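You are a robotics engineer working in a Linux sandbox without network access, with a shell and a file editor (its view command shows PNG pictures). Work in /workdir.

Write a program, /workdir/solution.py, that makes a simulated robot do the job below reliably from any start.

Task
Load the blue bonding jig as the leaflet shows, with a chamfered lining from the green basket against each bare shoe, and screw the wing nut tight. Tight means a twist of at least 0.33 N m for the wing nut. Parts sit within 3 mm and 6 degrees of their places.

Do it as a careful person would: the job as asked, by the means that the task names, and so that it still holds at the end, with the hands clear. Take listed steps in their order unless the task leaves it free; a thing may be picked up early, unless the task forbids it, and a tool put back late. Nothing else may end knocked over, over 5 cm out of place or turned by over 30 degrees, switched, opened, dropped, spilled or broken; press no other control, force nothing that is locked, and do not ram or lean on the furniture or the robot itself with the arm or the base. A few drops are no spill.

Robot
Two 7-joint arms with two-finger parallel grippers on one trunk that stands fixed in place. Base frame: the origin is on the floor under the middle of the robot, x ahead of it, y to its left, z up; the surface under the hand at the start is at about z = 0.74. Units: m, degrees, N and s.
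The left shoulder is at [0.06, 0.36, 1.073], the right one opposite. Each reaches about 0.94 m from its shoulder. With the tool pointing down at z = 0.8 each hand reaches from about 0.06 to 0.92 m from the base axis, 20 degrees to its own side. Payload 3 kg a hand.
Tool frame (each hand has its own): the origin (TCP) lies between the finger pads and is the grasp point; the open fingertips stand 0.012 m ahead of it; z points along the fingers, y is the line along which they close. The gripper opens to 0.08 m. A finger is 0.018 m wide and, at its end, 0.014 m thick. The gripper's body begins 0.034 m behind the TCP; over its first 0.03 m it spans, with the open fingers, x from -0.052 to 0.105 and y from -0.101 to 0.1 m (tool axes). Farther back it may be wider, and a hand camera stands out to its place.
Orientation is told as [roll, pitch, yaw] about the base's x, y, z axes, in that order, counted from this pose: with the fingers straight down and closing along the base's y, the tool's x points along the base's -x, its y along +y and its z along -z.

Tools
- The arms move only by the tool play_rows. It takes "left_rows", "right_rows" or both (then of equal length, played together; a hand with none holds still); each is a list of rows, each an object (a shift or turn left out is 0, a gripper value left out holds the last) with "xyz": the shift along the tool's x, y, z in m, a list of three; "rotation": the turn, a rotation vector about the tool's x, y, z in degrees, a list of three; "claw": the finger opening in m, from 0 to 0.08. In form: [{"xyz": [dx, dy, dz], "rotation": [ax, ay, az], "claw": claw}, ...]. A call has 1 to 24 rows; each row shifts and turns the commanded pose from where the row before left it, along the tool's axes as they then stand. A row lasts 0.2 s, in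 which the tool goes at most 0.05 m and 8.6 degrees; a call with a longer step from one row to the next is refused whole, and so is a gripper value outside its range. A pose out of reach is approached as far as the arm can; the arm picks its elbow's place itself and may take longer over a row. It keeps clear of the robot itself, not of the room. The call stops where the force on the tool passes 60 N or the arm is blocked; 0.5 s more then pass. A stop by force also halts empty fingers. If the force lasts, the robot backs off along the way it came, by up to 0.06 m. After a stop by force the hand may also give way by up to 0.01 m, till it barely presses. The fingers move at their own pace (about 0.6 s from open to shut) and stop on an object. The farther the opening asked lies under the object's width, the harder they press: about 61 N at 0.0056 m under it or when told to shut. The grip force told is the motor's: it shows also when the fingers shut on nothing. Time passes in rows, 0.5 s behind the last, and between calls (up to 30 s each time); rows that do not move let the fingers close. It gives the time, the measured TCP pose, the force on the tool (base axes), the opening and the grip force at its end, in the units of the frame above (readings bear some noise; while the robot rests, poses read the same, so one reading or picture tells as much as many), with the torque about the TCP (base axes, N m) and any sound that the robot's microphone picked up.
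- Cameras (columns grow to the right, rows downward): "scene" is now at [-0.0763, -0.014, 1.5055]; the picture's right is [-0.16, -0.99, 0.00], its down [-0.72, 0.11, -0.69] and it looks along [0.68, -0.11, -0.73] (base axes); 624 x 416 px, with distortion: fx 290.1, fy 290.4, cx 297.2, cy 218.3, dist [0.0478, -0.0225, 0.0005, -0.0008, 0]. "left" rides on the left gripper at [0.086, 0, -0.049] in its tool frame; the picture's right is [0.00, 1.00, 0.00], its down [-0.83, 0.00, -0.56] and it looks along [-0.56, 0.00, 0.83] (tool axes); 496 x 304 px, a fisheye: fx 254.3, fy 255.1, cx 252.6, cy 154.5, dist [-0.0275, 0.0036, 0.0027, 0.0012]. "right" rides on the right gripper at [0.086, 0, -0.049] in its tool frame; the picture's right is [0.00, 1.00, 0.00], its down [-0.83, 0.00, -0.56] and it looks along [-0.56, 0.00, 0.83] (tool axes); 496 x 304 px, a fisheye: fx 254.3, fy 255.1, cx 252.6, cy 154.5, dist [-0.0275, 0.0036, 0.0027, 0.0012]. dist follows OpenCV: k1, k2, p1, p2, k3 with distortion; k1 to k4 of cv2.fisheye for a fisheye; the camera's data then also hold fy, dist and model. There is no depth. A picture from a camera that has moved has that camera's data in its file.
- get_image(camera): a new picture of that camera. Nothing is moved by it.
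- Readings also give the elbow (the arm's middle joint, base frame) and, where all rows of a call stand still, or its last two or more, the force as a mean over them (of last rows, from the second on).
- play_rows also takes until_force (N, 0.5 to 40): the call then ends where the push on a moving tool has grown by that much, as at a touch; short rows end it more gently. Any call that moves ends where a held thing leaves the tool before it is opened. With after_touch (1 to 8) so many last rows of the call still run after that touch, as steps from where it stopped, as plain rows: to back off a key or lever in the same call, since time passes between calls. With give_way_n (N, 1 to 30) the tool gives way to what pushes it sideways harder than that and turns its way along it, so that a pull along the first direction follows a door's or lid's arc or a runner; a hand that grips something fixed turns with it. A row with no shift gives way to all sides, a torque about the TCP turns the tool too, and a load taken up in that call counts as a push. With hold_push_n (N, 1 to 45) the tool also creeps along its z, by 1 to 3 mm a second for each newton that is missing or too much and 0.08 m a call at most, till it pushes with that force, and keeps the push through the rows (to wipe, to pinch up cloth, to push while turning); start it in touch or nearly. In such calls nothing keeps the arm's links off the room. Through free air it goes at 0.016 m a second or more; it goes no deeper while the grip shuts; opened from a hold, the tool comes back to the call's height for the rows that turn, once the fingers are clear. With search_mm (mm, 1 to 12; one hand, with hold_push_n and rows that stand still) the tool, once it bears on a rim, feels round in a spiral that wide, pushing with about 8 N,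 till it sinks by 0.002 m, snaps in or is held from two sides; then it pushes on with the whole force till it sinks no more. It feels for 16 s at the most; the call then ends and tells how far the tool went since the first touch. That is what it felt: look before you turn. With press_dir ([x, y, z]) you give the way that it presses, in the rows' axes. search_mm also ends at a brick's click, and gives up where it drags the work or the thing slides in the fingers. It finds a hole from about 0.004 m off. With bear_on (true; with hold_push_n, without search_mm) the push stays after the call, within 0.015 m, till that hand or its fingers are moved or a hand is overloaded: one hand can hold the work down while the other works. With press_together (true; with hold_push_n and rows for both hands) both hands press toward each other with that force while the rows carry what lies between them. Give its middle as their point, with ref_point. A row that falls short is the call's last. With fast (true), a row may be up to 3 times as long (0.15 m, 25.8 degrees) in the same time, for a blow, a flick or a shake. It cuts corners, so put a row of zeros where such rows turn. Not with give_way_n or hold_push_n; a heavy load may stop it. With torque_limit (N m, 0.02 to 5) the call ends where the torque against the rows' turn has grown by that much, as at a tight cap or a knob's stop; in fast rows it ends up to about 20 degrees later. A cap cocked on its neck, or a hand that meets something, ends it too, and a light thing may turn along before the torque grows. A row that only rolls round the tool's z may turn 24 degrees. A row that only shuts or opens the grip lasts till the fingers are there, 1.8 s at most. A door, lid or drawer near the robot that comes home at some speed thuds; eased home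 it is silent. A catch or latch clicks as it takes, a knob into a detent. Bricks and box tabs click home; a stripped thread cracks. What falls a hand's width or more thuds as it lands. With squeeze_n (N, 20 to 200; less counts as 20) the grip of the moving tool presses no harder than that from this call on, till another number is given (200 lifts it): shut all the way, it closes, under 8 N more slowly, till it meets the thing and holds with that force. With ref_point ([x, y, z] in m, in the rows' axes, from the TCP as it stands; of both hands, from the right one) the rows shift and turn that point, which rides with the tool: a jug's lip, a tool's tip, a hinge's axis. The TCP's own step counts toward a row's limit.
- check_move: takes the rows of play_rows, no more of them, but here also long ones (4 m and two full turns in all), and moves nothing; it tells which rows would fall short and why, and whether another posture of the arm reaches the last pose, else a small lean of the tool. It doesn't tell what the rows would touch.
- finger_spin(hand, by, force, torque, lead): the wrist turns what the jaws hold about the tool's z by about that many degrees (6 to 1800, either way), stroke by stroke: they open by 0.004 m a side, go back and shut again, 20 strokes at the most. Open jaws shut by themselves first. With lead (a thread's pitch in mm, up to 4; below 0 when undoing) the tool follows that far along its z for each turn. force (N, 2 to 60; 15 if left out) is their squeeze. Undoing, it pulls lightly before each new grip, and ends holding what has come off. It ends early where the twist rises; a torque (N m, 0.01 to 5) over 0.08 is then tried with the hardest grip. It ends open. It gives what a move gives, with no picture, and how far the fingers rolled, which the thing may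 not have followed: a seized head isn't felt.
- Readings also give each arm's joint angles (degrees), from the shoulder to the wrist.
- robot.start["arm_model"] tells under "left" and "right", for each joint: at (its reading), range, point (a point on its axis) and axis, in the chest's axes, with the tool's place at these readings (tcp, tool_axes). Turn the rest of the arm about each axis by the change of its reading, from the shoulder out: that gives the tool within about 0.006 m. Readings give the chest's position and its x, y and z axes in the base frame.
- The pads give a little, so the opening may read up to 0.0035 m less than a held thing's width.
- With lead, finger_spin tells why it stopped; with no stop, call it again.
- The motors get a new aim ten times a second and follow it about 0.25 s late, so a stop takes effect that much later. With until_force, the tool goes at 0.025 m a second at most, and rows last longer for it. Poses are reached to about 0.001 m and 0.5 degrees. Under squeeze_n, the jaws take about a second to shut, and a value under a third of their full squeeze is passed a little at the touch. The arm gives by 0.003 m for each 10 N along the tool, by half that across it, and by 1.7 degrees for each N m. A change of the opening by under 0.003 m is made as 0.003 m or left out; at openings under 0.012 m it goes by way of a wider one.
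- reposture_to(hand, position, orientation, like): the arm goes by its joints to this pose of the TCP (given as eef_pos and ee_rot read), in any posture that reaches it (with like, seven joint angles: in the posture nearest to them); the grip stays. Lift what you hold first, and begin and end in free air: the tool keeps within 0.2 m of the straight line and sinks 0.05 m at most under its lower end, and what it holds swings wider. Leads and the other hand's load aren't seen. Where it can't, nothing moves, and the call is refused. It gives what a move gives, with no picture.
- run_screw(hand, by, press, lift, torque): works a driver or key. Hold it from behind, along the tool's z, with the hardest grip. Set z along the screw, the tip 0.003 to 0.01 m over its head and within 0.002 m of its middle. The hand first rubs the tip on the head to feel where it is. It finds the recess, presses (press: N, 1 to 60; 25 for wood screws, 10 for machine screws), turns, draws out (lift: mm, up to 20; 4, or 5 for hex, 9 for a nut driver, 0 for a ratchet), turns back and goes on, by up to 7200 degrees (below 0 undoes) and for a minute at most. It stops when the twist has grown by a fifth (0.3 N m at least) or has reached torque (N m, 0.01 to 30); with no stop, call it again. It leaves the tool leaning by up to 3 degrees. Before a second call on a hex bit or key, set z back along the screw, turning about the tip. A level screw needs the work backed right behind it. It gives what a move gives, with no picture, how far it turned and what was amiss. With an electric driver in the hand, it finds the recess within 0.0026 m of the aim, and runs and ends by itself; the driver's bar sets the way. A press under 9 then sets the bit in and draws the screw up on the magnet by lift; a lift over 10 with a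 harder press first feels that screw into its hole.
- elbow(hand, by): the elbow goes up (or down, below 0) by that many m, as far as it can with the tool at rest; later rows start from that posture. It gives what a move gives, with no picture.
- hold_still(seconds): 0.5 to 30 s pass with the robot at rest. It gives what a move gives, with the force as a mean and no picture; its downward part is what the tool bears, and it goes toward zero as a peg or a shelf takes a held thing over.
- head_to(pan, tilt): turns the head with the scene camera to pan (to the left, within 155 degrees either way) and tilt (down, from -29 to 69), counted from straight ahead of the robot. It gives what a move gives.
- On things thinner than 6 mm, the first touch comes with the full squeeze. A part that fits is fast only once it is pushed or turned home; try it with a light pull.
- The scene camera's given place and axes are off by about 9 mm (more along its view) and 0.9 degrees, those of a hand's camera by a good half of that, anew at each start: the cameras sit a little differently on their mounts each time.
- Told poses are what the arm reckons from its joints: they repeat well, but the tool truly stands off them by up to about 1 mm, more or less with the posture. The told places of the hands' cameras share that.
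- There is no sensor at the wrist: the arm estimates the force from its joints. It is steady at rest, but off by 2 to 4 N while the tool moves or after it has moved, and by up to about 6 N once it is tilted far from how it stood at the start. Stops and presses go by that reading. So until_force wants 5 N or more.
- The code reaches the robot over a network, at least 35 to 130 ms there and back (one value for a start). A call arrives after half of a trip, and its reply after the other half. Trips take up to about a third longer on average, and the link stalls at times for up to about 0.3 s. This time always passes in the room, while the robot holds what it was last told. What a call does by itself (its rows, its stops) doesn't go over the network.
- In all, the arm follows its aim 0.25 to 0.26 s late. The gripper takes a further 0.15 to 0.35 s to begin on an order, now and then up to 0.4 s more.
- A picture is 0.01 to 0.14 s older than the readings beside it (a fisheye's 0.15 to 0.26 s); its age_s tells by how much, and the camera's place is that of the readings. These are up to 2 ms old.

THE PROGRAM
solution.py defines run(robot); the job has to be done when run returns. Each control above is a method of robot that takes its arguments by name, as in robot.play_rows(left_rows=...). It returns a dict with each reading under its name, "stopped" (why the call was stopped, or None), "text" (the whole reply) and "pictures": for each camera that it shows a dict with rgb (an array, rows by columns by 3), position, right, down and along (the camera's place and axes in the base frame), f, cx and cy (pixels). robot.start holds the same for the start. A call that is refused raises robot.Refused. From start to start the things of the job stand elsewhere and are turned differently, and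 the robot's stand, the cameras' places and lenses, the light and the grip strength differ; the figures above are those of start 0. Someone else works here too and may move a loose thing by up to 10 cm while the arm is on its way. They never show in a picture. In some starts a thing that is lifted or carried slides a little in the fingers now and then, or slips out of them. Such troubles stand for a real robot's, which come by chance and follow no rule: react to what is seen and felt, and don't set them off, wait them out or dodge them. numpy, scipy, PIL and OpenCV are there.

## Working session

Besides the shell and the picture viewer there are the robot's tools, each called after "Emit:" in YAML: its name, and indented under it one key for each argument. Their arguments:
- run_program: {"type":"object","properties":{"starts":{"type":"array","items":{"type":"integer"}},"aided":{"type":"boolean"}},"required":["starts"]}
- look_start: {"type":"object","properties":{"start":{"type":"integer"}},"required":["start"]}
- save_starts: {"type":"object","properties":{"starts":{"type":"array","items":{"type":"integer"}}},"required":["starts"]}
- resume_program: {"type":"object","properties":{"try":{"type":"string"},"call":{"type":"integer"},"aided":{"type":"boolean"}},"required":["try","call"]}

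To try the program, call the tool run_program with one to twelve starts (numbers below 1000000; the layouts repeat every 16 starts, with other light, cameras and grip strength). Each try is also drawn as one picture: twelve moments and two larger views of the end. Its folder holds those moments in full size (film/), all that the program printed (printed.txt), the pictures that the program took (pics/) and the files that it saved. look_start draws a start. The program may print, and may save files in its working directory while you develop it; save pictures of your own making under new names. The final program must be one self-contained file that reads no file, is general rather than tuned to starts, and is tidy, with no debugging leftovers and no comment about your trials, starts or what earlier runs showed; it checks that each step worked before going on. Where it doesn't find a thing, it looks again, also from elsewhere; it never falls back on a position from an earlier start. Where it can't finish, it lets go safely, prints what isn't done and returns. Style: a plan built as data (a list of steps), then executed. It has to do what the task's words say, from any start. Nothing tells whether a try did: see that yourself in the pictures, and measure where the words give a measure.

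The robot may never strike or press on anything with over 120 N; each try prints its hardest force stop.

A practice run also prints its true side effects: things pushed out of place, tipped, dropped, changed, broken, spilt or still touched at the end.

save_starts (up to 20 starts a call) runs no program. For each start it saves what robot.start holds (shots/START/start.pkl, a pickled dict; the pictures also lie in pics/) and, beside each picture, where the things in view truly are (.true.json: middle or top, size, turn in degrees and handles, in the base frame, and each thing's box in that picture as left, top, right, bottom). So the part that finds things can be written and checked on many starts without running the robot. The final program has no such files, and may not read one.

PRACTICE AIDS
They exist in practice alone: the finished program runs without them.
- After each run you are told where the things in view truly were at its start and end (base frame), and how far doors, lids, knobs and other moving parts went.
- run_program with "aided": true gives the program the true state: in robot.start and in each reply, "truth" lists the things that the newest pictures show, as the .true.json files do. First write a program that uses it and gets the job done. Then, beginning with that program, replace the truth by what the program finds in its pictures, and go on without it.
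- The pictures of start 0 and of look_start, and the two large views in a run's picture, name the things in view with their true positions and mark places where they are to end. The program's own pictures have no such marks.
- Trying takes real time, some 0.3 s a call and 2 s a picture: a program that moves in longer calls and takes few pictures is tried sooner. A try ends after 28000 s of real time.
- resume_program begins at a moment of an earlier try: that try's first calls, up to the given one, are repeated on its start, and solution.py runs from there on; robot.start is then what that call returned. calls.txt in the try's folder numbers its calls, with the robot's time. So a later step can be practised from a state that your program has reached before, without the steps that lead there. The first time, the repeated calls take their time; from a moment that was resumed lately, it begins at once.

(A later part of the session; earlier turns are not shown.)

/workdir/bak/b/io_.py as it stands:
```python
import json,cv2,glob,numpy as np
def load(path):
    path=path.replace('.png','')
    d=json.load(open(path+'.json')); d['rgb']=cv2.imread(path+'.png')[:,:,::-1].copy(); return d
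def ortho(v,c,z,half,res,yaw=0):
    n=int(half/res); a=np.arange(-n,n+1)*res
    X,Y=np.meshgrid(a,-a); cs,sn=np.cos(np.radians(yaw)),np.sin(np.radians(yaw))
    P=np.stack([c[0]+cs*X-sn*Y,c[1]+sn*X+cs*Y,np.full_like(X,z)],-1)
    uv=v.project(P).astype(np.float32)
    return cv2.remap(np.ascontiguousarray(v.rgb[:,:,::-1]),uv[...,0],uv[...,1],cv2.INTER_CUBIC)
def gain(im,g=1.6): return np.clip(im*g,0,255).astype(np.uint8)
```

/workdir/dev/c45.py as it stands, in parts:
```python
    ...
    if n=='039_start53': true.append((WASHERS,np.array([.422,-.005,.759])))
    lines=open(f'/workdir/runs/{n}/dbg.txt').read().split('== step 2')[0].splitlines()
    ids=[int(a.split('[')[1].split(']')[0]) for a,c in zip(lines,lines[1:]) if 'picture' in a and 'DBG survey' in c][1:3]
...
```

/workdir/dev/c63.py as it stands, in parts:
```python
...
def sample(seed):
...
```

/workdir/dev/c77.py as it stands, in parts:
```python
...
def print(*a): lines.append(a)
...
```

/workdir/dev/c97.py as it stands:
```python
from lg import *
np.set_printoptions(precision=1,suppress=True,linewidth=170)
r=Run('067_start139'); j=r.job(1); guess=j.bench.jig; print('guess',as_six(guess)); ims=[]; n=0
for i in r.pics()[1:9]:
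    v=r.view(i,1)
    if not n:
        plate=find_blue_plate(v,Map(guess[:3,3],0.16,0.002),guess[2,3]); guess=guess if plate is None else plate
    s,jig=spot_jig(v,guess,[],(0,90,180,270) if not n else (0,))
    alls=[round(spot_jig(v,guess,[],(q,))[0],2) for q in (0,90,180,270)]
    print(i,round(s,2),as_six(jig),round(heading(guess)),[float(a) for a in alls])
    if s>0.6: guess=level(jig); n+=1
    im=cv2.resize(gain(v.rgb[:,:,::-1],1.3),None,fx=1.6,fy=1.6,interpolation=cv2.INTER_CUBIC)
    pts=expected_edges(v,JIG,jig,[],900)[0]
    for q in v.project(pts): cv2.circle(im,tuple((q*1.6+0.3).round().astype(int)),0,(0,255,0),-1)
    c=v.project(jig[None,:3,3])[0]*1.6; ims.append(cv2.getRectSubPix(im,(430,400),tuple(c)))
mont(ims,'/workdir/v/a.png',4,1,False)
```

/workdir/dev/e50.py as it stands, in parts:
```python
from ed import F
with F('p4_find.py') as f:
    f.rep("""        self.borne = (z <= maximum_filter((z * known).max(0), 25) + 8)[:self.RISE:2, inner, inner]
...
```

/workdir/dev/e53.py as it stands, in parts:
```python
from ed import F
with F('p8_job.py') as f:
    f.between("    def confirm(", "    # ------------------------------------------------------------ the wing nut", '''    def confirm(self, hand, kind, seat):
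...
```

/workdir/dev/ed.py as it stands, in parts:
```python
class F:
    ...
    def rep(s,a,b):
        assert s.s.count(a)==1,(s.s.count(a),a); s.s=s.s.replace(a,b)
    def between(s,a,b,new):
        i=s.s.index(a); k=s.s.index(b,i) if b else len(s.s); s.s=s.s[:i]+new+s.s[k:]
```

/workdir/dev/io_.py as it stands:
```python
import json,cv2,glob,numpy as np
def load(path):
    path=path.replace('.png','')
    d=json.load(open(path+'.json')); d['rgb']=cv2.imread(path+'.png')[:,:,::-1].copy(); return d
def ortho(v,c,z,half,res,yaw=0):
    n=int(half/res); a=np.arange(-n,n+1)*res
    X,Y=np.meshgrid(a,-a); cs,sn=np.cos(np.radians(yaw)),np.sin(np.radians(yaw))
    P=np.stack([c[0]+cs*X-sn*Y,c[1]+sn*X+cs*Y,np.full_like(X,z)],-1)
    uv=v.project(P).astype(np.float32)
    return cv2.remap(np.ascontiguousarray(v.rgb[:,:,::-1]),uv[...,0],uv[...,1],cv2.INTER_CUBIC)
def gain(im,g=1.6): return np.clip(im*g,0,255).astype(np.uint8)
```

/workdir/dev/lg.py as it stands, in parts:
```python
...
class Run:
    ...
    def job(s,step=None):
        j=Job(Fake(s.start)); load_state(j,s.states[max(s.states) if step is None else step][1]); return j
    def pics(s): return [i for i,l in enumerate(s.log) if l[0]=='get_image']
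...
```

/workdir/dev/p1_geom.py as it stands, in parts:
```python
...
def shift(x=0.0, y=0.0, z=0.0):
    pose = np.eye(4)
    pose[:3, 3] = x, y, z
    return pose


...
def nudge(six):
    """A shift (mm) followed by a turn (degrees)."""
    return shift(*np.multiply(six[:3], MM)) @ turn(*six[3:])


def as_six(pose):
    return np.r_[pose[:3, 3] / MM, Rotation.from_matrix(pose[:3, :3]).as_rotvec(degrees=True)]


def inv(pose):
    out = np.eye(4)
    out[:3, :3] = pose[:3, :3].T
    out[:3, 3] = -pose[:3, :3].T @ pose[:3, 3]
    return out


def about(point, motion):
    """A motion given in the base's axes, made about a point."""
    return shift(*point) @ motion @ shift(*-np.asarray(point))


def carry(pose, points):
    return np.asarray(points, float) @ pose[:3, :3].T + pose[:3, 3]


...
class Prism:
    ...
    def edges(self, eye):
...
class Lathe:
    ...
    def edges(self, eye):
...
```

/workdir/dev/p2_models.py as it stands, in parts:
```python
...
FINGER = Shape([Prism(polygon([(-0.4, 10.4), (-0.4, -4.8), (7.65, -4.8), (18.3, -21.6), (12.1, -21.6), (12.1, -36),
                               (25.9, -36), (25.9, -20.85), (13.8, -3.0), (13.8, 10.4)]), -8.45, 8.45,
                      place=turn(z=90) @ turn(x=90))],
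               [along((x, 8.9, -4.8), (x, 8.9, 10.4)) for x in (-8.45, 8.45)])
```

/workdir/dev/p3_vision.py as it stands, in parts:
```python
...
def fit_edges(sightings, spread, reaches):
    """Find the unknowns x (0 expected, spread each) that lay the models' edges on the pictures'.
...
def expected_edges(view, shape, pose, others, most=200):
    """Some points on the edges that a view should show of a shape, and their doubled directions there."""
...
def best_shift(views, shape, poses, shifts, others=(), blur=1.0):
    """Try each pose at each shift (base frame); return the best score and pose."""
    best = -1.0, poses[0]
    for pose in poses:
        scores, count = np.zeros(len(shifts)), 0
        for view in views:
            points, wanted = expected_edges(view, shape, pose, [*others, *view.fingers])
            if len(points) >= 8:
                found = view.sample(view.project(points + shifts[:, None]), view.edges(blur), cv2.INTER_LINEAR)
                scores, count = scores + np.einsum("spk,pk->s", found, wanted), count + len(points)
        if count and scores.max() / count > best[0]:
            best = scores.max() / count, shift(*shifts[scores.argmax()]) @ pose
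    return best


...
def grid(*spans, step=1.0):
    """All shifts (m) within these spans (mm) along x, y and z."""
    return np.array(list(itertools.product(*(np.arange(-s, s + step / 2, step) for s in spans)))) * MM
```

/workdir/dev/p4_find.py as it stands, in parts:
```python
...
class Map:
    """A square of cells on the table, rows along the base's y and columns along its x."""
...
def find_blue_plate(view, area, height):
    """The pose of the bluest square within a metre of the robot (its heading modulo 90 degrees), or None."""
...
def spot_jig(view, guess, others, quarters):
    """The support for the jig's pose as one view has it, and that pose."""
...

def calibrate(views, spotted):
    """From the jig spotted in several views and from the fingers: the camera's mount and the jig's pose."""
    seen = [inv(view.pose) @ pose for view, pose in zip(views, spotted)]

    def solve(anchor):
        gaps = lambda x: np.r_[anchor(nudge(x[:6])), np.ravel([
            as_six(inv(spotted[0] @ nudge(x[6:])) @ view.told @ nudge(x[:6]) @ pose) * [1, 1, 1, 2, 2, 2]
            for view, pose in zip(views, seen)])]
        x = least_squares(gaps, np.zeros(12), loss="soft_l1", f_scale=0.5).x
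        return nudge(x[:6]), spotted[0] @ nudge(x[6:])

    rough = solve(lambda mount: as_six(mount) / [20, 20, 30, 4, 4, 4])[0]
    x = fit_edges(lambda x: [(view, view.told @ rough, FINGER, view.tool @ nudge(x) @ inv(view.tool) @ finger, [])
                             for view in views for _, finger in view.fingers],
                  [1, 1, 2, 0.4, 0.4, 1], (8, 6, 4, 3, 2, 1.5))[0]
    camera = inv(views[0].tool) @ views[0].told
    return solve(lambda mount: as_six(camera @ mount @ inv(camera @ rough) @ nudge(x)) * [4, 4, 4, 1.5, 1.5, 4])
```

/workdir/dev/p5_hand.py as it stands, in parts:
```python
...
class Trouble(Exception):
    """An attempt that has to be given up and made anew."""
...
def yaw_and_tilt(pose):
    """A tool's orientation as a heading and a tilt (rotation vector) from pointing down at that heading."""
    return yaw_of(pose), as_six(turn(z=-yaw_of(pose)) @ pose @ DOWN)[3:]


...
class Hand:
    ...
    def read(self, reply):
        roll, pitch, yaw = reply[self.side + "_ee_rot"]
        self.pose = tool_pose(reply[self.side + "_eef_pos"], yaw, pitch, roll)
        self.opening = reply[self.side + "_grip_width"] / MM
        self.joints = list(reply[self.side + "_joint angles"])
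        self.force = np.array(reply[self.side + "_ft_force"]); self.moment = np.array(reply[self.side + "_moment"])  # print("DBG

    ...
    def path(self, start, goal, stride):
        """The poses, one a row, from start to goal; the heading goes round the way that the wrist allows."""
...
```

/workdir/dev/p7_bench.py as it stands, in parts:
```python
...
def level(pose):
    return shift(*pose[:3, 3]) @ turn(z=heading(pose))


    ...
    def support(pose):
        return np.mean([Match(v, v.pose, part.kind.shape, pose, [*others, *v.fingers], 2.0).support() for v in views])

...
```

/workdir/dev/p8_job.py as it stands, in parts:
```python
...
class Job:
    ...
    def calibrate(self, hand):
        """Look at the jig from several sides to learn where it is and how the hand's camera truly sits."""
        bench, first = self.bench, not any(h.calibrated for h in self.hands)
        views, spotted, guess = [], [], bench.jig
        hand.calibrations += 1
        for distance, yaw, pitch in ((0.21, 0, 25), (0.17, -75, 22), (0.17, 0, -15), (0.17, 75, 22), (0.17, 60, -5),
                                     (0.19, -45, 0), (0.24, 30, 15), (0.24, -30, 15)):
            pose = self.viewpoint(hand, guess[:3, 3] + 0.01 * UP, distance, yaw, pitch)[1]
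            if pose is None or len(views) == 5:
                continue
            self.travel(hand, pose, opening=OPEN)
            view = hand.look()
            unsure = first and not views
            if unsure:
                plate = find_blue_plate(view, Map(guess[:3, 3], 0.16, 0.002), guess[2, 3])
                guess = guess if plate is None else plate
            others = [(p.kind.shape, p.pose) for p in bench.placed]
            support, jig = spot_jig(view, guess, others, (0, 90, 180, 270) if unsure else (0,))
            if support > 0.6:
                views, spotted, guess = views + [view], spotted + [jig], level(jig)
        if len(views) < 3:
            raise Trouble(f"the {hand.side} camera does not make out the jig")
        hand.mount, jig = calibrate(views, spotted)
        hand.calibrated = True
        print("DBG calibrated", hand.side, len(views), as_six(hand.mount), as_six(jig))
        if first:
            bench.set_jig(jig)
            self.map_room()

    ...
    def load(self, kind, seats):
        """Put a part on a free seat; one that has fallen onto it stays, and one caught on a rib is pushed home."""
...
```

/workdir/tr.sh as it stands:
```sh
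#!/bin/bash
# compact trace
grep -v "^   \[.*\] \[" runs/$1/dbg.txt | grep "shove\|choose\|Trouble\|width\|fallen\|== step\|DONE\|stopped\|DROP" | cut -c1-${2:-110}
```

```bash
cd /workdir && export OMP_NUM_THREADS=1 OPENBLAS_NUM_THREADS=1; grep -h "calibrated" runs/06[3-7]_*/dbg.txt | cut -c1-170; cd dev; python c97.py
```

```text
DBG calibrated right 5 [-4.95  1.76  3.59  0.39  0.07  0.2 ] [489.98 -14.22 755.51   0.07   0.02  -1.4 ]
DBG calibrated right 5 [-2.27 -1.76 -7.92 -0.64  0.05  0.25] [665.11  20.97 753.85   0.26   0.09  43.88]
DBG calibrated left 5 [ 1.15  9.58  8.58  0.06 -0.1  -0.08] [665.05  22.03 754.11   0.11  -0.03  44.06]
DBG calibrated right 5 [-5.73 -0.13 -4.88 -0.03  0.27  0.42] [652.25 -83.64 753.42  -0.12   0.14  42.3 ]
DBG calibrated right 5 [-3.39 -0.11  7.55  0.04  0.36 -0.14] [706.19  49.25 757.5   -0.09   0.02  51.71]
DBG calibrated left 5 [ 2.31  4.02 -6.95  0.3   0.43  0.39] [706.83  48.63 756.94   0.07   0.07  51.69]
DBG calibrated right 5 [-1.66  0.33 11.02  0.07  0.7  -0.24] [520.78  42.33 751.43  -0.1    0.19   5.51]
DBG calibrated right 5 [-1.59 -2.23  3.22  0.27  0.08 -0.13] [502.63  -7.95 754.67   0.03   0.02   0.64]
DBG calibrated right 5 [-2.19  1.45  9.02 -0.39 -0.13  0.54] [482.62  19.29 760.8    0.04   0.21   5.26]
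DBG calibrated right 5 [ 1.03  4.31  2.12 -0.25  0.36 -0.09] [573.01  18.69 757.91  -0.14   0.15   6.12]
DBG calibrated right 5 [-4.35  1.37  6.54  0.43  0.68  0.03] [658.8   15.7  747.15  -0.18   0.18  46.84]
DBG calibrated left 5 [-0.64  2.37 12.24 -0.66 -0.51 -0.46] [658.2   16.08 746.38  -0.12   0.13  47.11]
DBG calibrated right 5 [ 1.05  0.96 13.19  0.41 -0.19  0.36] [645.18 -16.84 745.41   0.04   0.19  46.41]
DBG calibrated left 5 [ 1.03 -1.54 -5.23  0.37  0.42 -0.07] [645.56 -17.39 744.99  -0.03   0.28  46.41]
DBG calibrated right 5 [ 2.3  -3.79 -0.16  0.15  0.25  0.14] [622.83 -34.8  756.76   0.11   0.06  43.5 ]
DBG calibrated right 5 [ 0.87 -3.76  8.07 -0.11 -0.08 -0.56] [ 529.58 -388.13  751.43    0.03   -0.01    4.88]
DBG calibrated right 5 [-6.17 -0.14  1.48 -0.3   0.12 -0.3 ] [656.35  99.99 761.15  -0.03   0.04  46.84]
DBG calibrated left 5 [ -0.26  -1.39 -11.56  -0.05  -0.4   -0.38] [656.05 100.58 760.13   0.06   0.12  47.11]
DBG calibrated right 4 [ 5.34 -2.12 -0.31 -0.37 -0.16  1.11] [582.75  18.08 737.7    0.55  -0.77  36.97]
DBG calibrated left 5 [0.18 2.76 1.13 0.38 0.28 0.24] [582.35  17.34 743.81   0.03   0.01  38.41]
DBG calibrated right 5 [-9.04  0.24 -0.62 -0.03 -0.12 -0.39] [654.63 -41.03 753.51   0.03   0.07  40.01]
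DBG calibrated right 5 [0.08 0.21 3.27 0.38 0.11 0.33] [636.09  76.5  758.72  -0.12   0.06  47.64]
DBG calibrated right 5 [-7.44  0.15  2.87 -0.18  0.21 -0.55] [488.91 -14.08 754.74  -0.08   0.2   -1.35]
DBG calibrated right 5 [ 0.92  2.37  3.72  0.35 -0.37 -0.15] [664.83  21.96 754.2    0.12   0.24  44.04]
DBG calibrated left 5 [ 1.57 -2.45 14.79  0.34  0.42 -0.58] [664.44  21.62 754.24   0.15   0.22  44.12]
guess [592.3  25.7 753.    0.    0.   36.9]
5 0.81 [586.2  14.5 737.2   0.4  -0.9  38. ] 38 [0.81, 0.49, 0.27, 0.51]
7 0.81 [583.3  13.4 739.5   0.2   0.3  38.1] 38 [0.81, 0.48, 0.4, 0.5]
9 0.8 [586.7  16.8 737.7   0.   -0.6  37.8] 38 [0.8, 0.5, 0.26, 0.52]
11 0.82 [584.   13.1 737.4   0.4  -0.5  38.2] 38 [0.82, 0.54, 0.48, 0.51]
13 0.9 [584.4  14.9 738.7   0.1   0.   37.9] 38 [0.9, 0.66, 0.59, 0.5]
15 0.89 [585.3  19.5 737.3  -0.1   0.   37.9] 38 [0.89, 0.65, 0.61, 0.67]
17 0.79 [581.1  13.3 740.1  -0.2  -0.2  37.9] 38 [0.79, 0.48, 0.53, 0.63]
19 0.81 [586.1  14.3 737.9  -0.   -0.2  38.1] 38 [0.81, 0.55, 0.46, 0.53]
```

```bash
cd /workdir/dev && export OMP_NUM_THREADS=1 OPENBLAS_NUM_THREADS=1; cat > c98.py <<'E'
from lg import *
import sys
np.set_printoptions(precision=2,suppress=True,linewidth=170)
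def cal_views(name):
    r=Run(name); j=r.job(1); guess=j.bench.jig; views=[]; spotted=[]
    n=int([l for l in open(f'/workdir/runs/{name}/dbg.txt') if 'calibrated' in l][0].split()[3])
    for i in r.pics()[1:]:
        if r.log[i][1]['camera']=='scene': continue
        v=r.view(i,1)
        if not views:
            plate=find_blue_plate(v,Map(guess[:3,3],0.16,0.002),guess[2,3]); guess=guess if plate is None else plate
        s,jig=spot_jig(v,guess,[],(0,90,180,270) if not views else (0,))
        if s>0.6: guess=level(jig); views.append(v); spotted.append(jig)
        if len(views)==n: break
    return r,views,spotted
if __name__=='__main__':
  for name in sys.argv[1:]:
    r,views,spotted=cal_views(name)
    for v,s in zip(views,spotted): print(' view',as_six(v.tool)[:3],yaw_and_tilt(v.tool),as_six(s))
    seen = [inv(view.pose) @ pose for view, pose in zip(views, spotted)]
    def solve(anchor):
        gaps = lambda x: np.r_[anchor(nudge(x[:6])), np.ravel([
            as_six(inv(spotted[0] @ nudge(x[6:])) @ view.told @ nudge(x[:6]) @ pose) * [1, 1, 1, 2, 2, 2]
            for view, pose in zip(views, seen)])]
        s = least_squares(gaps, np.zeros(12), loss="soft_l1", f_scale=0.5); x=s.x
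        print('  solve',x[:6],as_six(spotted[0] @ nudge(x[6:])),'cost',round(s.cost,2)); print(gaps(x).reshape(-1,6))
        return nudge(x[:6]), spotted[0] @ nudge(x[6:])
    rough = solve(lambda mount: as_six(mount) / [20, 20, 30, 4, 4, 4])[0]
    for start in (rough,np.eye(4),shift(z=-0.008),shift(z=0.008)):
        x,m = fit_edges(lambda x: [(view, view.told @ start, FINGER, view.tool @ nudge(x) @ inv(view.tool) @ finger, [])
                             for view in views for _, finger in view.fingers],
                  [1, 1, 2, 0.4, 0.4, 1], (8, 6, 4, 3, 2, 1.5))
        camera = inv(views[0].tool) @ views[0].told
        print('fingers',x,np.round([k.support() for k in m],2),'mount',as_six(inv(camera)@inv(nudge(x))@camera@start))
E
python c98.py 067_start139 065_start126
```

```text
 view [593.29  25.86 890.25] (np.float64(35.909374622402645), array([ 0.02, 15.19,  0.  ])) [586.23  14.53 737.16   0.37  -0.91  38.04]
 view [566.04  17.3  854.78] (np.float64(-9.602896532983609), array([ 0.17, -0.19, -0.  ])) [583.34  13.39 739.48   0.24   0.29  38.13]
 view [580.73   4.76 905.75] (np.float64(65.48948016154243), array([ 0.2 , 15.27,  0.  ])) [586.74  16.77 737.67   0.05  -0.58  37.78]
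 view [578.57  15.45 903.46] (np.float64(5.838236675345495), array([-0.05, 15.1 ,  0.  ])) [583.99  13.06 737.39   0.43  -0.47  38.18]
  solve [ 3.64 -2.11 -1.53 -0.33  0.15  0.87] [582.45  17.51 738.79   0.71  -0.7   37.31] cost 1.66
[[ 0.18 -0.11 -0.05 -0.08  0.04  0.22]
 [ 0.04 -0.14 -0.58  0.04 -0.88 -0.09]
 [ 0.19  0.3   1.35  0.09  0.79  0.36]
 [-0.04  0.02  0.13 -0.12  0.43 -0.62]
 [-0.19 -0.15 -0.24 -0.01 -0.41  0.2 ]]
fingers [ 0.7  -1.05 -0.94  1.3   0.63 -0.36] [0.3  0.41 0.42 0.39 0.31 0.39 0.33 0.35] mount [ 4.15 -2.95  0.07 -0.96  1.02  1.91]
fingers [-0.84  0.15 -0.02 -0.5   0.86  0.23] [0.36 0.35 0.33 0.39 0.41 0.31 0.33 0.3 ] mount [-0.07 -2.06  0.22 -0.86 -0.29 -0.47]
fingers [-0.94 -2.43  0.67  0.3   0.27 -1.63] [0.64 0.32 0.69 0.31 0.62 0.36 0.67 0.33] mount [ 4.74 -0.75 -8.82 -0.27 -0.67  1.52]
fingers [ 0.02 -0.07 -1.1  -0.01  0.2  -0.52] [0.25 0.4  0.29 0.34 0.33 0.33 0.29 0.35] mount [ 0.81 -0.87  9.08 -0.2  -0.3   0.42]
 view [514.45   4.12 888.49] (np.float64(38.69397936318154), array([ 0.26, 25.  ,  0.  ])) [486.18 -11.54 759.23   0.51  -0.31  -1.24]
 view [506.27 -27.04 856.47] (np.float64(-35.71497072706986), array([-0.03, 22.02, -0.  ])) [491.64  -9.52 758.45  -0.26  -0.5   -0.87]
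 view [466.64 -30.84 853.47] (np.float64(39.11747934925474), array([ -0.15, -15.  ,  -0.  ])) [484.71 -12.45 758.09  -0.11  -0.14  -1.35]
 view [475.29  10.68 855.42] (np.float64(114.40035679012307), array([-0.01, 22.34,  0.  ])) [486.05 -17.4  758.57   0.5    0.    -1.15]
 view [489.75 -34.38 857.29] (np.float64(98.57548789831783), array([ 0.03, -5.09, -0.  ])) [486.14 -17.28 757.81   0.45  -0.03  -1.64]
  solve [-4.6   1.91  2.97  0.37 -0.02  0.33] [489.91 -14.27 756.13   0.06   0.01  -1.54] cost 1.41
[[-0.23  0.1   0.1   0.09 -0.    0.08]
 [-0.06 -0.23  0.3   0.48  0.   -0.04]
 [ 0.12  0.16 -0.42 -0.13 -0.48  0.7 ]
 [-0.2  -0.03  0.7  -0.47  0.57 -0.08]
 [-0.21 -0.01 -0.27  0.15 -0.23  0.13]
 [ 0.43  0.09 -0.11 -0.02  0.19 -0.73]]
fingers [ 0.2   0.15 -0.63 -0.16 -0.14  0.16] [0.77 0.84 0.7  0.78 0.7  0.82 0.82 0.75 0.81 0.79] mount [-4.84  1.95  3.5   0.52 -0.06  0.1 ]
fingers [-2.28  2.33  0.57  0.85  0.01  1.86] [0.32 0.56 0.22 0.53 0.29 0.59 0.33 0.52 0.4  0.54] mount [-5.94 -1.51 -1.65 -0.01  1.74 -1.06]
fingers [-0.4   0.43  0.12 -0.    0.19  0.51] [0.31 0.23 0.24 0.25 0.35 0.38 0.29 0.2  0.33 0.25] mount [-1.24 -0.59 -8.19 -0.19  0.29 -0.42]
fingers [-1.13  0.71  0.3   0.18  0.02  1.12] [0.37 0.31 0.42 0.33 0.46 0.31 0.4  0.35 0.45 0.3 ] mount [-2.47 -0.78  7.14 -0.02  0.78 -0.82]
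```

```bash
cd /workdir/dev && export OMP_NUM_THREADS=1 OPENBLAS_NUM_THREADS=1; mkdir -p ../bak/k && cp p*.py ../bak/k/; cat ed.py; cat dv.py | head -30; ls ../runs | wc -l; ls ../runs/*/log.pkl | wc -l; cat > c99.py <<'E'
from c98 import *
import os, sys
names=sorted(os.path.basename(os.path.dirname(p)) for p in glob.glob('/workdir/runs/*/log.pkl'))
names=[n for n in names if int(n[:3])>=40 and os.path.exists(f'/workdir/runs/{n}/dbg.txt') and 'calibrated right' in open(f'/workdir/runs/{n}/dbg.txt').read()]
part=int(sys.argv[1]); out={}
print(len(names))
for n in names[part::2]:
    try:
        r,views,spotted=cal_views(n)
        for v in views: v.fields={}; v.rgb=v.rgb.astype(np.uint8)
        out[n]=(views,spotted)
    except Exception as e: print(n,repr(e)[:80])
pickle.dump(out,open(f'cal{part}.pkl','wb')); print(len(out))
E
(timeout 560 python c99.py 0 & timeout 560 python c99.py 1; wait)
```

```text
class F:
    def __init__(s,n): s.n='/workdir/dev/'+n; s.s=open(s.n).read()
    def __enter__(s): return s
    def __exit__(s,t,*a):
        if t is None: open(s.n,'w').write(s.s)
    def rep(s,a,b):
        assert s.s.count(a)==1,(s.s.count(a),a); s.s=s.s.replace(a,b)
    def between(s,a,b,new):
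        i=s.s.index(a); k=s.s.index(b,i) if b else len(s.s); s.s=s.s[:i]+new+s.s[k:]
import sys,json,glob,time,pickle,os
for f in sorted(glob.glob('/workdir/dev/p[0-9]*_*.py')): exec(compile(open(f).read(),f,'exec'))
from io_ import load,gain
from mont import mont
def draw(view,matches,scale=4,pad=12,g=1.4,dots=True):
    px=np.vstack([m.targets for m in matches if m.count]) 
    lo=np.maximum(px.min(0)-pad,0).astype(int); hi=np.minimum(px.max(0)+pad,view.rgb.shape[1::-1]).astype(int)
    im=gain(view.rgb[lo[1]:hi[1],lo[0]:hi[0],::-1],g); im=cv2.resize(im,None,fx=scale,fy=scale,interpolation=cv2.INTER_CUBIC)
    for m in matches:
        for t,n,o,w in zip(m.targets,m.normals,m.offsets,m.weights):
            p=(t-n*o-lo+0.5)*scale-0.5
            cv2.circle(im,tuple(np.round(p*8).astype(int)),5,(0,255,0) if abs(o)<0.6 and w>0.05 else (0,0,255),-1,cv2.LINE_AA,3)
    return im[::-1,::-1].copy()
def sheet(ims,out,width=1900):
    rows=[[]];w=0
    for im in ims:
        if w+im.shape[1]>width and rows[-1]: rows.append([]); w=0
        rows[-1].append(im); w+=im.shape[1]
    W=max(sum(i.shape[1] for i in r) for r in rows); H=sum(max(i.shape[0] for i in r) for r in rows)
    c=np.zeros((H,W,3),np.uint8); y=0
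    for r in rows:
        x=0
        for i in r: c[y:y+i.shape[0],x:x+i.shape[1]]=i; x+=i.shape[1]
        y+=max(i.shape[0] for i in r)
    cv2.imwrite(out,c)
np.set_printoptions(precision=2,suppress=True,linewidth=170)
218
169
69
049_start67 KeyError(1)
050_start78 KeyError(1)
050_start80 KeyError(1)
31
69
049_start75 KeyError(1)
050_start79 KeyError(1)
33
```

```bash
cd /workdir/dev && export OMP_NUM_THREADS=1 OPENBLAS_NUM_THREADS=1; cat > c100.py <<'E'
from lg import *
def finger_mount(views):
    fingers = [(view, finger) for view in views for _, finger in view.fingers]
    shifts, scores = grid(16, 16, 26, step=1.5), 0
    for view, finger in fingers:
        points, wanted = expected_edges(view, FINGER, finger, [], 60)
        pixels = view.pixels(carry(inv(view.told), points) - shifts[:, None])
        scores += np.einsum("spk,pk->s", view.sample(pixels, view.edges(2.0), cv2.INTER_LINEAR), wanted)
    start = shift(*shifts[scores.argmax()])
    pads = carry(inv(views[0].told @ start), views[0].tool[:3, 3])
    mount = lambda x: start @ about(pads, nudge(x))
    x, matches = fit_edges(lambda x: [(view, view.told @ mount(x), FINGER, finger, []) for view, finger in fingers],
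                           [1.5, 1.5, 2, 0.6, 0.6, 1], (5, 4, 3, 2, 1.5))
    return mount(x), np.mean([match.support() for match in matches]), as_six(start)[:3]
for n,(views,spotted) in pickle.load(open(f'cal{sys.argv[1]}.pkl','rb')).items():
    for v in views: v.rgb=v.rgb.astype(np.float32)
    t=time.time(); m,s,st=finger_mount(views); t=time.time()-t
    old,jig=calibrate(views,spotted)
    print(n[:3],n[9:],len(views),round(s,2),st,as_six(m),'d',as_six(inv(old)@m).round(1),round(t,1))
E
(timeout 560 python c100.py 0 >o1.txt & timeout 560 python c100.py 1 >o2.txt; wait); cat o1.txt o2.txt | sort
```

```text
043 53 5 0.82 [ 2.  -1.  -3.5] [ 2.73 -0.33 -3.07  0.82  0.15  0.32] d [ 0.   0.1 -0.   0.1  0.  -0. ] 1.0
043 61 5 0.77 [-7.   6.5  7. ] [-7.52  6.18  6.96  0.26  0.43  0.01] d [-0.1  0.2 -0.1  0.1  0.1  0. ] 1.1
043 62 5 0.76 [ 3.5  0.5 -6.5] [ 3.23  0.23 -5.89  0.34 -0.06 -0.33] d [ 0.  -0.1  0.  -0.  -0.  -0. ] 1.0
043 63 5 0.77 [0.5 6.5 4. ] [ 0.21  6.58  5.31  0.35 -0.15  0.15] d [-0.1  0.3 -0.1  0.2  0.  -0. ] 1.0
043 64 5 0.75 [ 3.5 -4.  -5. ] [ 2.83 -3.57 -4.54  0.21  0.   -0.25] d [-0.1  0.  -0.   0.   0.  -0. ] 1.0
043 65 5 0.79 [-1.   5.   2.5] [-0.57  4.88  2.5   0.23 -0.15 -0.07] d [-0.1  0.2 -0.1  0.1  0.1  0.1] 1.0
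043 66 5 0.77 [-1.   3.5 -8. ] [-1.41  3.41 -7.24  0.12  0.36  0.38] d [ 0.1 -0.   0.  -0.  -0.1 -0. ] 1.0
043 67 5 0.8 [-4.   0.5 -2. ] [-1.59  0.46 -1.99 -0.1  -0.88  0.52] d [-0.2 -0.   0.  -0.   0.1 -0.1] 1.0
046 68 5 0.78 [2. 2. 7.] [ 3.18  1.3   7.59 -0.26 -0.33  0.19] d [ 0.2  0.  -0.   0.  -0.1 -0.1] 1.0
046 69 5 0.83 [ 2.  -2.5  4. ] [ 2.73 -3.03  3.96  0.08 -0.08  0.44] d [ 0.1 -0.2  0.1 -0.1 -0.1 -0.1] 1.0
046 70 5 0.76 [5.  0.5 7. ] [ 4.27  0.9   7.54  0.31 -0.08 -0.34] d [ 0.1  0.1 -0.   0.1 -0.1 -0. ] 0.9
046 71 5 0.79 [-2.5 -2.5  4. ] [-2.66 -2.66  4.51 -0.49  0.04 -0.08] d [-0.2 -0.5  0.3 -0.4  0.1  0.1] 1.0
046 72 5 0.8 [-2.5 -2.5 11.5] [-2.42 -2.04 11.37 -0.03  0.27  0.37] d [-0.1 -0.3  0.2 -0.2  0.1  0. ] 1.0
046 73 5 0.83 [-1. -4. 10.] [-0.34 -4.65 10.71 -0.06  0.19  0.16] d [-0.2 -0.6  0.3 -0.5  0.2  0.1] 1.0
046 74 5 0.79 [ 6.5  0.5 -8. ] [ 7.02  0.28 -6.74 -0.09 -0.3   0.25] d [-0.1  0.1 -0.   0.   0.1  0. ] 1.0
046 75 5 0.81 [ 2.  -5.5  8.5] [ 1.21 -6.11  9.22 -0.16  0.39 -0.12] d [ 0.2 -0.3  0.2 -0.2 -0.2 -0. ] 1.0
046 76 5 0.8 [ 2.  -7.   5.5] [ 1.98 -7.33  6.53 -0.06  0.47  0.06] d [-0.1 -0.3  0.2 -0.2  0.1  0.1] 1.0
046 77 5 0.78 [3.5 0.5 1. ] [ 3.63  1.07  1.95  0.01  0.12 -0.3 ] d [-0.1  0.2 -0.1  0.1  0.1  0.1] 1.1
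048 75 5 0.81 [ 2.  -5.5  8.5] [ 1.24 -6.15  9.25 -0.2   0.38 -0.1 ] d [ 0.1 -0.3  0.2 -0.2 -0.2 -0.1] 0.9
051 72 5 0.8 [-2.5 -2.5 11.5] [-2.41 -2.04 11.36 -0.03  0.26  0.38] d [-0.1 -0.3  0.2 -0.2  0.1  0.1] 1.0
051 73 5 0.83 [ 0.5 -4.  10. ] [-0.28 -4.66 10.72 -0.07  0.17  0.17] d [-0.2 -0.6  0.4 -0.5  0.2  0.1] 0.9
051 75 5 0.81 [ 2.  -5.5  8.5] [ 1.2  -6.13  9.24 -0.18  0.4  -0.12] d [ 0.2 -0.3  0.1 -0.2 -0.2 -0. ] 0.9
051 81 5 0.77 [-2.5  0.5 -5. ] [-3.17  0.66 -3.96 -0.05  0.42 -0.18] d [ 0.   0.  -0.   0.  -0.   0.1] 1.1
052 82 5 0.77 [-1.  -4.   2.5] [-0.21 -3.85  3.49 -0.01 -0.25 -0.03] d [ 0.  -0.3  0.1 -0.2 -0.1 -0.1] 1.0
052 83 5 0.81 [ 0.5  3.5 -2. ] [-0.35  3.89 -2.43  0.74  0.27 -0.16] d [ 0.1  0.  -0.   0.  -0.   0. ] 1.0
053 84 5 0.76 [ 0.5  2.  -5. ] [ 0.63  1.27 -4.4  -0.19 -0.08 -0.01] d [ 0.1 -0.1  0.  -0.  -0.   0. ] 1.0
053 85 5 0.8 [  0.5   0.5 -12.5] [  0.82   1.46 -11.66   0.47  -0.1   -0.03] d [ 0.1 -0.  -0.   0.  -0.   0. ] 1.1
053 86 5 0.79 [-2.5 -1.   4. ] [-4.17  0.05  4.82  0.37  0.57 -0.07] d [-0.1  0.  -0.   0.   0.1  0.1] 1.0
053 87 5 0.76 [5. 2. 4.] [ 4.57  2.03  5.34 -0.47  0.11 -0.03] d [-0.1  0.  -0.   0.   0.1  0.1] 1.0
053 88 5 0.76 [ 2. -1.  4.] [ 1.2  -1.2   4.83 -0.36  0.23  0.05] d [ 0.1  0.  -0.   0.  -0.1 -0. ] 1.0
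053 89 5 0.77 [  2.  -1. -17.] [  1.99  -1.3  -16.12  -0.13  -0.07  -0.36] d [-0.  -0.2  0.1 -0.1  0.   0. ] 1.0
053 90 5 0.8 [2. 8. 4.] [ 2.8   7.61  5.1   0.32 -0.11  0.53] d [ 0.   0.4 -0.2  0.2 -0.   0. ] 1.0
053 91 5 0.83 [-1.  -1.  17.5] [-1.29 -1.71 17.33 -0.19  0.28 -0.16] d [ 0.  -0.4  0.2 -0.3  0.   0.1] 1.0
055 101 5 0.79 [-4.   2.  -0.5] [-4.49  2.18  0.07  0.42  0.01 -0.2 ] d [ 0.  0. -0.  0. -0. -0.] 1.1
058 104 5 0.77 [2.  8.  8.5] [ 0.73  8.83  8.5   0.52  0.25 -0.19] d [-0.1  0.4 -0.2  0.3  0.1  0.1] 1.0
058 105 5 0.77 [ -5.5   2.  -11. ] [-7.    2.64 -9.9   0.58  0.56 -0.76] d [-0.1  0.4 -0.2  0.3  0.1  0.1] 1.0
058 109 5 0.76 [ 2.  -2.5 -6.5] [ 0.88 -1.84 -5.7   0.28  0.39 -0.16] d [ 0.  -0.1  0.  -0.  -0.   0. ] 1.0
058 112 5 0.75 [-7.   5.  -0.5] [-6.36  5.47 -1.11  0.55  0.1   0.29] d [-0.   0.2 -0.1  0.1 -0.  -0. ] 1.1
058 119 5 0.78 [-5.5  6.5  5.5] [-4.3   6.15  6.27  0.06 -0.63  0.37] d [-0.1  0.3 -0.2  0.2 -0.  -0.1] 1.0
059 106 5 0.78 [ 3.5  2.  -0.5] [ 3.51  2.39 -0.33 -0.03  0.03  0.03] d [-0.1  0.3 -0.2  0.2  0.1  0. ] 1.1
059 107 5 0.76 [-7.  -2.5 16. ] [-7.41 -3.54 15.92 -0.32  0.41  0.01] d [-0.1 -0.6  0.4 -0.5  0.1  0.1] 0.9
059 108 5 0.8 [ 2.   3.5 -0.5] [ 1.62  2.81  0.82 -0.08 -0.52 -0.55] d [-0.2  0.2 -0.1  0.1  0.1 -0. ] 1.1
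059 110 5 0.8 [-7.   0.5 -3.5] [-8.43  1.12 -1.82 -0.01  0.08 -0.55] d [ 0.2  0.  -0.   0.  -0.2 -0.1] 1.0
059 111 5 0.76 [ 5. -4. -8.] [ 4.17 -4.7  -7.45 -0.42  0.23  0.19] d [ 0.1 -0.8  0.4 -0.5 -0.1 -0. ] 1.0
062 114 5 0.81 [-1. -1. 10.] [-1.83 -0.58  9.61  0.43  0.22  0.02] d [ 0.1 -0.2  0.1 -0.1 -0.   0. ] 1.0
062 118 4 0.7 [ -1.    3.5 -11. ] [ -1.03   4.2  -10.94   0.26   0.11  -0.04] d [-0.   0.7 -0.3  0.4 -0.  -0.1] 0.9
065 126 5 0.78 [-5.5  2.   4. ] [-4.83  1.94  3.51  0.5  -0.07  0.1 ] d [ 0.1  0.2 -0.1  0.1 -0.1 -0.1] 1.0
065 127 5 0.77 [-2.5 -1.  -9.5] [-2.14 -1.9  -7.87 -0.73 -0.08  0.17] d [ 0.1 -0.1  0.1 -0.1 -0.1 -0.1] 1.0
065 128 5 0.76 [-5.5  0.5 -5. ] [-5.91 -0.37 -4.73 -0.18  0.4   0.49] d [-0.2 -0.2  0.1 -0.1  0.1  0.1] 1.1
065 129 5 0.78 [-2.5  0.5  7. ] [-3.41 -0.1   7.52  0.08  0.43 -0.05] d [-0.   0.  -0.   0.   0.1  0.1] 1.0
065 130 5 0.77 [-1.   0.5 11.5] [-1.43  0.09 11.13 -0.1   0.62 -0.15] d [ 0.2 -0.2  0.1 -0.2 -0.1  0.1] 1.0
065 131 5 0.8 [-1.  -2.5  2.5] [-1.43 -2.28  3.21  0.27 -0.03 -0.16] d [ 0.2 -0.  -0.   0.  -0.1 -0. ] 1.0
065 132 5 0.74 [-2.5  2.   8.5] [-2.2   1.64  8.89 -0.23 -0.15  0.48] d [-0.   0.2 -0.1  0.2 -0.  -0.1] 1.1
065 133 5 0.76 [2. 5. 1.] [ 1.14  4.29  2.14 -0.27  0.29 -0.1 ] d [ 0.1 -0.   0.  -0.  -0.1 -0. ] 1.1
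065 134 5 0.81 [-2.5  0.5  5.5] [-4.3   1.24  6.6   0.34  0.7   0.11] d [ 0.  -0.1  0.1 -0.1  0.   0.1] 1.0
065 135 5 0.84 [ 0.5  0.5 13. ] [ 0.97  0.61 13.42  0.13 -0.17  0.35] d [-0.1 -0.3  0.2 -0.3  0.  -0. ] 1.0
065 136 5 0.77 [ 2.  -4.  -0.5] [ 2.34 -4.1   0.02 -0.07  0.19  0.1 ] d [ 0.  -0.3  0.2 -0.2 -0.1 -0. ] 1.1
065 137 5 0.8 [ 2. -4.  7.] [ 0.93 -3.97  8.19 -0.26 -0.11 -0.55] d [ 0.1 -0.2  0.1 -0.1 -0.   0. ] 1.0
067 138 5 0.75 [-5.5  0.5  1. ] [-6.09  0.04  1.4  -0.18  0.15 -0.19] d [ 0.1  0.2 -0.1  0.1  0.   0.1] 1.0
067 139 4 0.76 [ 5.   2.  -6.5] [ 3.06  2.8  -6.31  0.35  0.32 -0.42] d [-2.2  5.  -6.   0.7  0.5 -1.5] 0.9
067 140 5 0.77 [-8.5  0.5 -2. ] [-9.26  0.18 -0.57 -0.05  0.04 -0.33] d [-0.2 -0.1  0.  -0.   0.2  0.1] 1.1
067 141 5 0.76 [ 0.5 -1.   2.5] [0.   0.31 3.21 0.45 0.17 0.37] d [-0.1  0.1 -0.1  0.1  0.1  0. ] 1.0
067 142 5 0.76 [-7.   0.5  2.5] [-7.44  0.15  2.86 -0.17  0.27 -0.48] d [-0.   0.  -0.   0.   0.1  0.1] 1.0
067 143 5 0.78 [0.5 2.  4. ] [ 0.82  2.31  3.77  0.29 -0.38 -0.24] d [-0.1 -0.1  0.1 -0.1 -0.  -0.1] 1.0
```

```bash
cd /workdir/dev && export OMP_NUM_THREADS=1 OPENBLAS_NUM_THREADS=1; cat > e54.py <<'E'
from ed import F
with F('p4_find.py') as f:
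    f.between('def calibrate(views, spotted):',None,'''def mount_by_fingers(views):
    """The camera's mount as its own hand's fingers show it, and the support for that."""
    fingers = [(view, finger) for view in views for _, finger in view.fingers]
    shifts, scores = grid(16, 16, 30, step=1.5), 0
    for view, finger in fingers:
        points, wanted = expected_edges(view, FINGER, finger, [], 60)
        pixels = view.pixels(carry(inv(view.told), points) - shifts[:, None])
        scores += np.einsum("spk,pk->s", view.sample(pixels, view.edges(2.0), cv2.INTER_LINEAR), wanted)
    start = shift(*shifts[scores.argmax()])
    pads = carry(inv(views[0].told @ start), views[0].tool[:3, 3])
    mount = lambda x: start @ about(pads, nudge(x))
    x, matches = fit_edges(lambda x: [(view, view.told @ mount(x), FINGER, finger, []) for view, finger in fingers],
                           [1.5, 1.5, 2, 0.6, 0.6, 1], (5, 4, 3, 2, 1.5))
    return mount(x), np.mean([match.support() for match in matches])


def calibrate(views, spotted, mount):
    """Refine the camera's mount by the jig spotted in several views; returns it and the jig's pose."""
    seen, camera = [inv(view.pose) @ pose for view, pose in zip(views, spotted)], inv(views[0].tool) @ views[0].told

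    def gaps(x):
        better, jig = mount @ nudge(x[:6]), spotted[0] @ nudge(x[6:])
        return np.ravel([as_six(camera @ better @ inv(camera @ mount)) * [4, 4, 4, 1.5, 1.5, 4]] + [
            as_six(inv(jig) @ view.told @ better @ pose) * [1, 1, 1, 2, 2, 2] for view, pose in zip(views, seen)])

    x = least_squares(gaps, np.zeros(12), loss="soft_l1", f_scale=0.5).x
    return mount @ nudge(x[:6]), spotted[0] @ nudge(x[6:])
''')
with F('p8_job.py') as f:
    f.rep('''        if len(views) < 3:
            raise Trouble(f"the {hand.side} camera does not make out the jig")
        hand.mount, jig = calibrate(views, spotted)
''','''        if len(views) < 3:
            raise Trouble(f"the {hand.side} camera does not make out the jig")
        mount, support = mount_by_fingers(views)
        if support < 0.55:
            raise Trouble(f"the {hand.side} camera does not make out the fingers")
        hand.mount, jig = calibrate(views, spotted, mount)
''')
    f.rep('print("DBG calibrated", hand.side, len(views), ','print("DBG calibrated", hand.side, len(views), round(support, 2), ')
E
python e54.py; cat > c101.py <<'E'
from lg import *
import re
d={**pickle.load(open('cal0.pkl','rb')),**pickle.load(open('cal1.pkl','rb'))}
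names=sorted(d)[int(sys.argv[1])::2]
for n in names:
    views,spotted=d[n]
    for v in views: v.rgb=v.rgb.astype(np.float32)
    m,s=mount_by_fingers(views); m,jig=calibrate(views,spotted,m)
    l=[l for l in open(f'/workdir/runs/{n}/dbg.txt') if 'calibrated' in l][0]
    o=np.array([[float(x) for x in g.split()] for g in re.findall(r'\[(.*?)\]',l)])
    dm,dj=as_six(m)-o[0],as_six(jig)-o[1]
    if max(abs(dm).max(),abs(dj).max())>0.22: print(n,round(s,2),dm,dj,as_six(jig)[2:])
E
(timeout 560 python c101.py 0 >o1.txt & timeout 560 python c101.py 1 >o2.txt; wait); cat o1.txt o2.txt | sort; cd ..; ./tr.sh 067_start140 150 | head -70
```

```text
067_start139 0.76 [-2.42  4.86 -5.99  0.69  0.61 -1.43] [-0.38 -0.13  6.33  0.01  0.66  1.55] [744.03   0.56  -0.11  38.52]
== step 0 find the jig call 0 cpu 1
== step 1 find the parts call 3 cpu 3
== step 2 put the first shoe on its pins call 25 cpu 24
DBG choose right [30.3  0.  10.5] 80.0 lean 0 0 0 0
DBG width 76.7
== step 3 put the second shoe on its pins call 44 cpu 25
DBG choose right [30.3  0.  10.5] 80.0 lean 0 0 0 0
DBG width 76.7
== step 4 put the third shoe on its pins call 62 cpu 27
DBG choose right [30.3  0.  10.5] 80.0 lean 0 0 0 0
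DBG width 76.7
== step 5 lay the clamp ring round the shoes call 80 cpu 29
DBG choose right [ 0.  57.6  4.5] 24 lean 0 0 0 0
DBG width 5.8999999999999995
== step 6 stand the first lining between a shoe and the ring call 105 cpu 48
DBG choose right [51.7   0.   11.63] 22 lean 0 0 6 6
DBG width 3.9
DBG DROP lining at [ 25.27 180.67 113.56] lean 15
Trouble: the lining slipped from the fingers.
DBG fallen 1.79 [560. 134. 749.] 91; 1.75 [559. 136. 747.] 91; 1.73 [559. 136. 748.] 89;
DBG choose right [51.7   0.   11.63] 22 lean 0 0 15 6
DBG width 3.9
== step 7 stand the second lining between a shoe and the ring call 157 cpu 76
DBG choose right [51.7   0.   11.63] 22 lean 0 0 15 6
DBG width 3.9
   [173] stopped: stopped in row 1 (right hand): the force on the tool passed its limit at 60 N (the readings are from after the stop); the commanded 
== step 8 stand the third lining between a shoe and the ring call 178 cpu 84
DBG choose right [ 49.91 -17.7    9.6 ] 32 lean 90 90 8 8
DBG choose right [49.86 17.96  9.6 ] 32 lean 90 90 18 15
DBG width 19.0
DBG fallen 1.73 [ 757. -175.  745.] 90; 1.72 [ 757. -175.  745.] 90; 1.72 [ 757. -175.  745.] 90;
DBG choose right [48.54 -0.    7.3 ] 68 lean 90 15 22 53
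DBG width 58.2
DBG fallen 1.89 [ 753. -169.  749.] 0; 1.89 [ 753. -169.  749.] 0; 1.89 [ 753. -169.  749.] 0;
DBG choose right [51.7  0.  11. ] 22 lean 0 0 0 0
DBG width 3.9
DBG DROP lining at [ 16.71 -93.08  55.52] lean 13
Trouble: the lining slipped from the fingers.
DBG fallen 1.69 [ 746. -106.  746.] 89; 1.69 [ 746. -106.  746.] 91; 1.61 [ 746. -107.  746.] 89;
DBG choose right [45.77 -0.    8.45] 68 lean 90 15 23 53
DBG width 58.0
   [281] stopped: stopped in row 4 (right hand): the held thing left the tool; the commanded pose is now the measured one
Trouble: the right arm was held up: stopped in row 4 (right hand): the held thing left the tool; the commanded pose is now the measured one.
DBG fallen 1.57 [ 607. -199.  746.] 90; 1.56 [ 607. -199.  746.] 90; 1.56 [ 608. -196.  747.] 90;
DBG choose right [48.54 -0.    7.3 ] 68 lean 90 15 23 53
DBG width 58.5
DBG fallen 1.88 [ 758. -184.  749.] 1; 1.87 [ 759. -184.  749.] 1; 1.87 [ 759. -184.  749.] 1;
DBG choose right [51.7  0.  11. ] 22 lean 0 0 0 0
DBG width 3.9
== step 9 put the spreader cone on the stud call 348 cpu 192
DBG choose right [ 0.    0.   20.94] 44 lean 0 0 24 24
DBG width 28.799999999999997
== step 10 put the washer on the cone call 369 cpu 194
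DBG choose right [ 0.    0.   -3.16] 44 lean 0 0 8 8
DBG width 28.6
DBG DROP washer at [-66.54  29.55  85.42] lean 29
Trouble: the washer slipped from the fingers.
DBG fallen 1.49 [577. -55. 755.] 2; 0.98 [616. -41. 773.] 19!; 0.85 [612. -43. 778.] 4;
DBG choose right [0.  0.  0.4] 44 lean 2 0 2 0
DBG width 28.6
== step 11 start the wing nut on its thread call 410 cpu 204
DBG choose right [0.   1.55 7.2 ] 59 lean 0 0 15 15
DBG width 49.0
DBG fallen 1.73 [ 761. -160.  750.] 1; 1.71 [ 761. -160.  750.] 0; 1.41 [ 761. -160.  750.] 1;
DBG choose right [0. 0. 3.] 36 lean 0 0 0 0
DBG width 19.900000000000002
DBG DROP wing nut at [   3.01 -117.81   73.12] lean 50
Trouble: the wing nut slipped from the fingers.
DBG fallen 1.75 [ 723. -180.  750.] 1; 1.75 [ 723. -180.  750.] 1; 1.29 [ 723. -181.  750.] 2;
DBG choose right [0. 0. 3.] 36 lean 0 0 0 0
```

```bash
cd /workdir && awk '/== step 7/,/== step 8/' runs/067_start140/dbg.txt | cut -c1-260; cd dev; python - <<'E'
from lg import *
r=Run('067_start140')
for i in range(168,178):
    n,a,rep=r.log[i][:3]
    if n=='play_rows':
        rows=a['right_rows']; print(i,len(rows),np.sum([x['xyz'] for x in rows],0)*1000,rows[-1].get('claw'),{k:v for k,v in a.items() if 'rows' not in k},rep['right_eef_pos'],rep['right_ft_force'],rep['right_grip_width'],rep['right_grasp_force'],rep['stopped'])
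    else: print(i,n)
E
```

```text
== step 7 stand the second lining between a shoe and the ring call 157 cpu 76
DBG choose right [51.7   0.   11.63] 22 lean 0 0 15 6
   [159] picture
DBG again lining 1.97 [ 1.82 -0.41 -0.04 -0.   -0.   -0.1 ]
   [161] picture
DBG close 0.81 372 [-0.34  0.27  0.06 -0.    0.   -0.25]
DBG grasp off [-0.31  0.53 -0.44  0.09 -0.06  0.16] 0.0
DBG width 3.9
   [170] picture
DBG held 0.92 250 [ 0.11 -0.17 -0.48  0.13  0.6   1.33]
DBG held 0.72 214 [-2.63  0.72  3.72  1.2   3.88  1.63]
DBG line up [-0.54  0.74  0.36  0.08  0.1   0.05] [-1.07  0.95 -0.1   0.35  0.4   1.18]
DBG lowered 10.003125 10.95494330640212 [ 1.  -1.9 -0.7]
   [173] stopped: stopped in row 1 (right hand): the force on the tool passed its limit at 60 N (the readings are from after the stop); the commanded pose is now the measured one
   [173] ['stops so far: 1, the hardest at 60 N']
   [174] ['stops so far: 1, the hardest at 60 N']
   [175] ['stops so far: 1, the hardest at 60 N']
   [176] picture
DBG seated lining 0.88 [-1.33 -1.04  0.35 -3.7   0.44 -2.08] 2.517288788948036 4.270974023601369
   [177] ['stops so far: 1, the hardest at 60 N']
   [178] picture
DBG seated lining 0.91 [-1.36  0.26 -0.33 -0.05 -0.59 -1.09] 1.613624987601268 1.2416596479937236
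== step 8 stand the third lining between a shoe and the ring call 178 cpu 84
168 24 [ 124.69 -115.07  -44.38] None {} [0.6108, -0.0342, 0.856] [0.2, 0.8, 0.8] 0.0039 42.9 None
169 9 [-31.25 -32.1   48.4 ] None {} [0.6165, -0.0751, 0.8059] [1.8, -1.4, -0.7] 0.0039 43.0 None
170 get_image
171 2 [ 0.39 -0.95  6.53] None {} [0.6151, -0.0748, 0.7991] [0.5, -1.7, -0.8] 0.0039 42.8 None
172 8 [-1.16 -0.07 12.1 ] None {'until_force': 12.0} [0.6149, -0.075, 0.7879] [1.0, -1.9, -0.7] 0.0039 43.2 None
173 1 [0. 0. 0.] 0.014 {'squeeze_n': 200.0} [0.6148, -0.0747, 0.7873] [0.1, -1.0, 0.3] 0.0098 4.1 stopped in row 1 (right hand): the force on the tool passed its limit at 60 N (the readings are from after the stop); the commanded pose is now the measured one
174 5 [  1.41   0.05 -14.93] 0.014 {} [0.6142, -0.0747, 0.8025] [-0.1, -0.2, -0.9] 0.0146 0.2 None
175 3 [  3.76   0.18 -39.82] 0.08 {} [0.6141, -0.0745, 0.8425] [0.1, -0.4, -0.2] 0.0798 0.1 None
176 get_image
177 12 [ 0.91 11.11 -2.34] 0.08 {} [0.6165, -0.0625, 0.8453] [1.0, -2.4, -1.0] 0.0798 0.1 None
```

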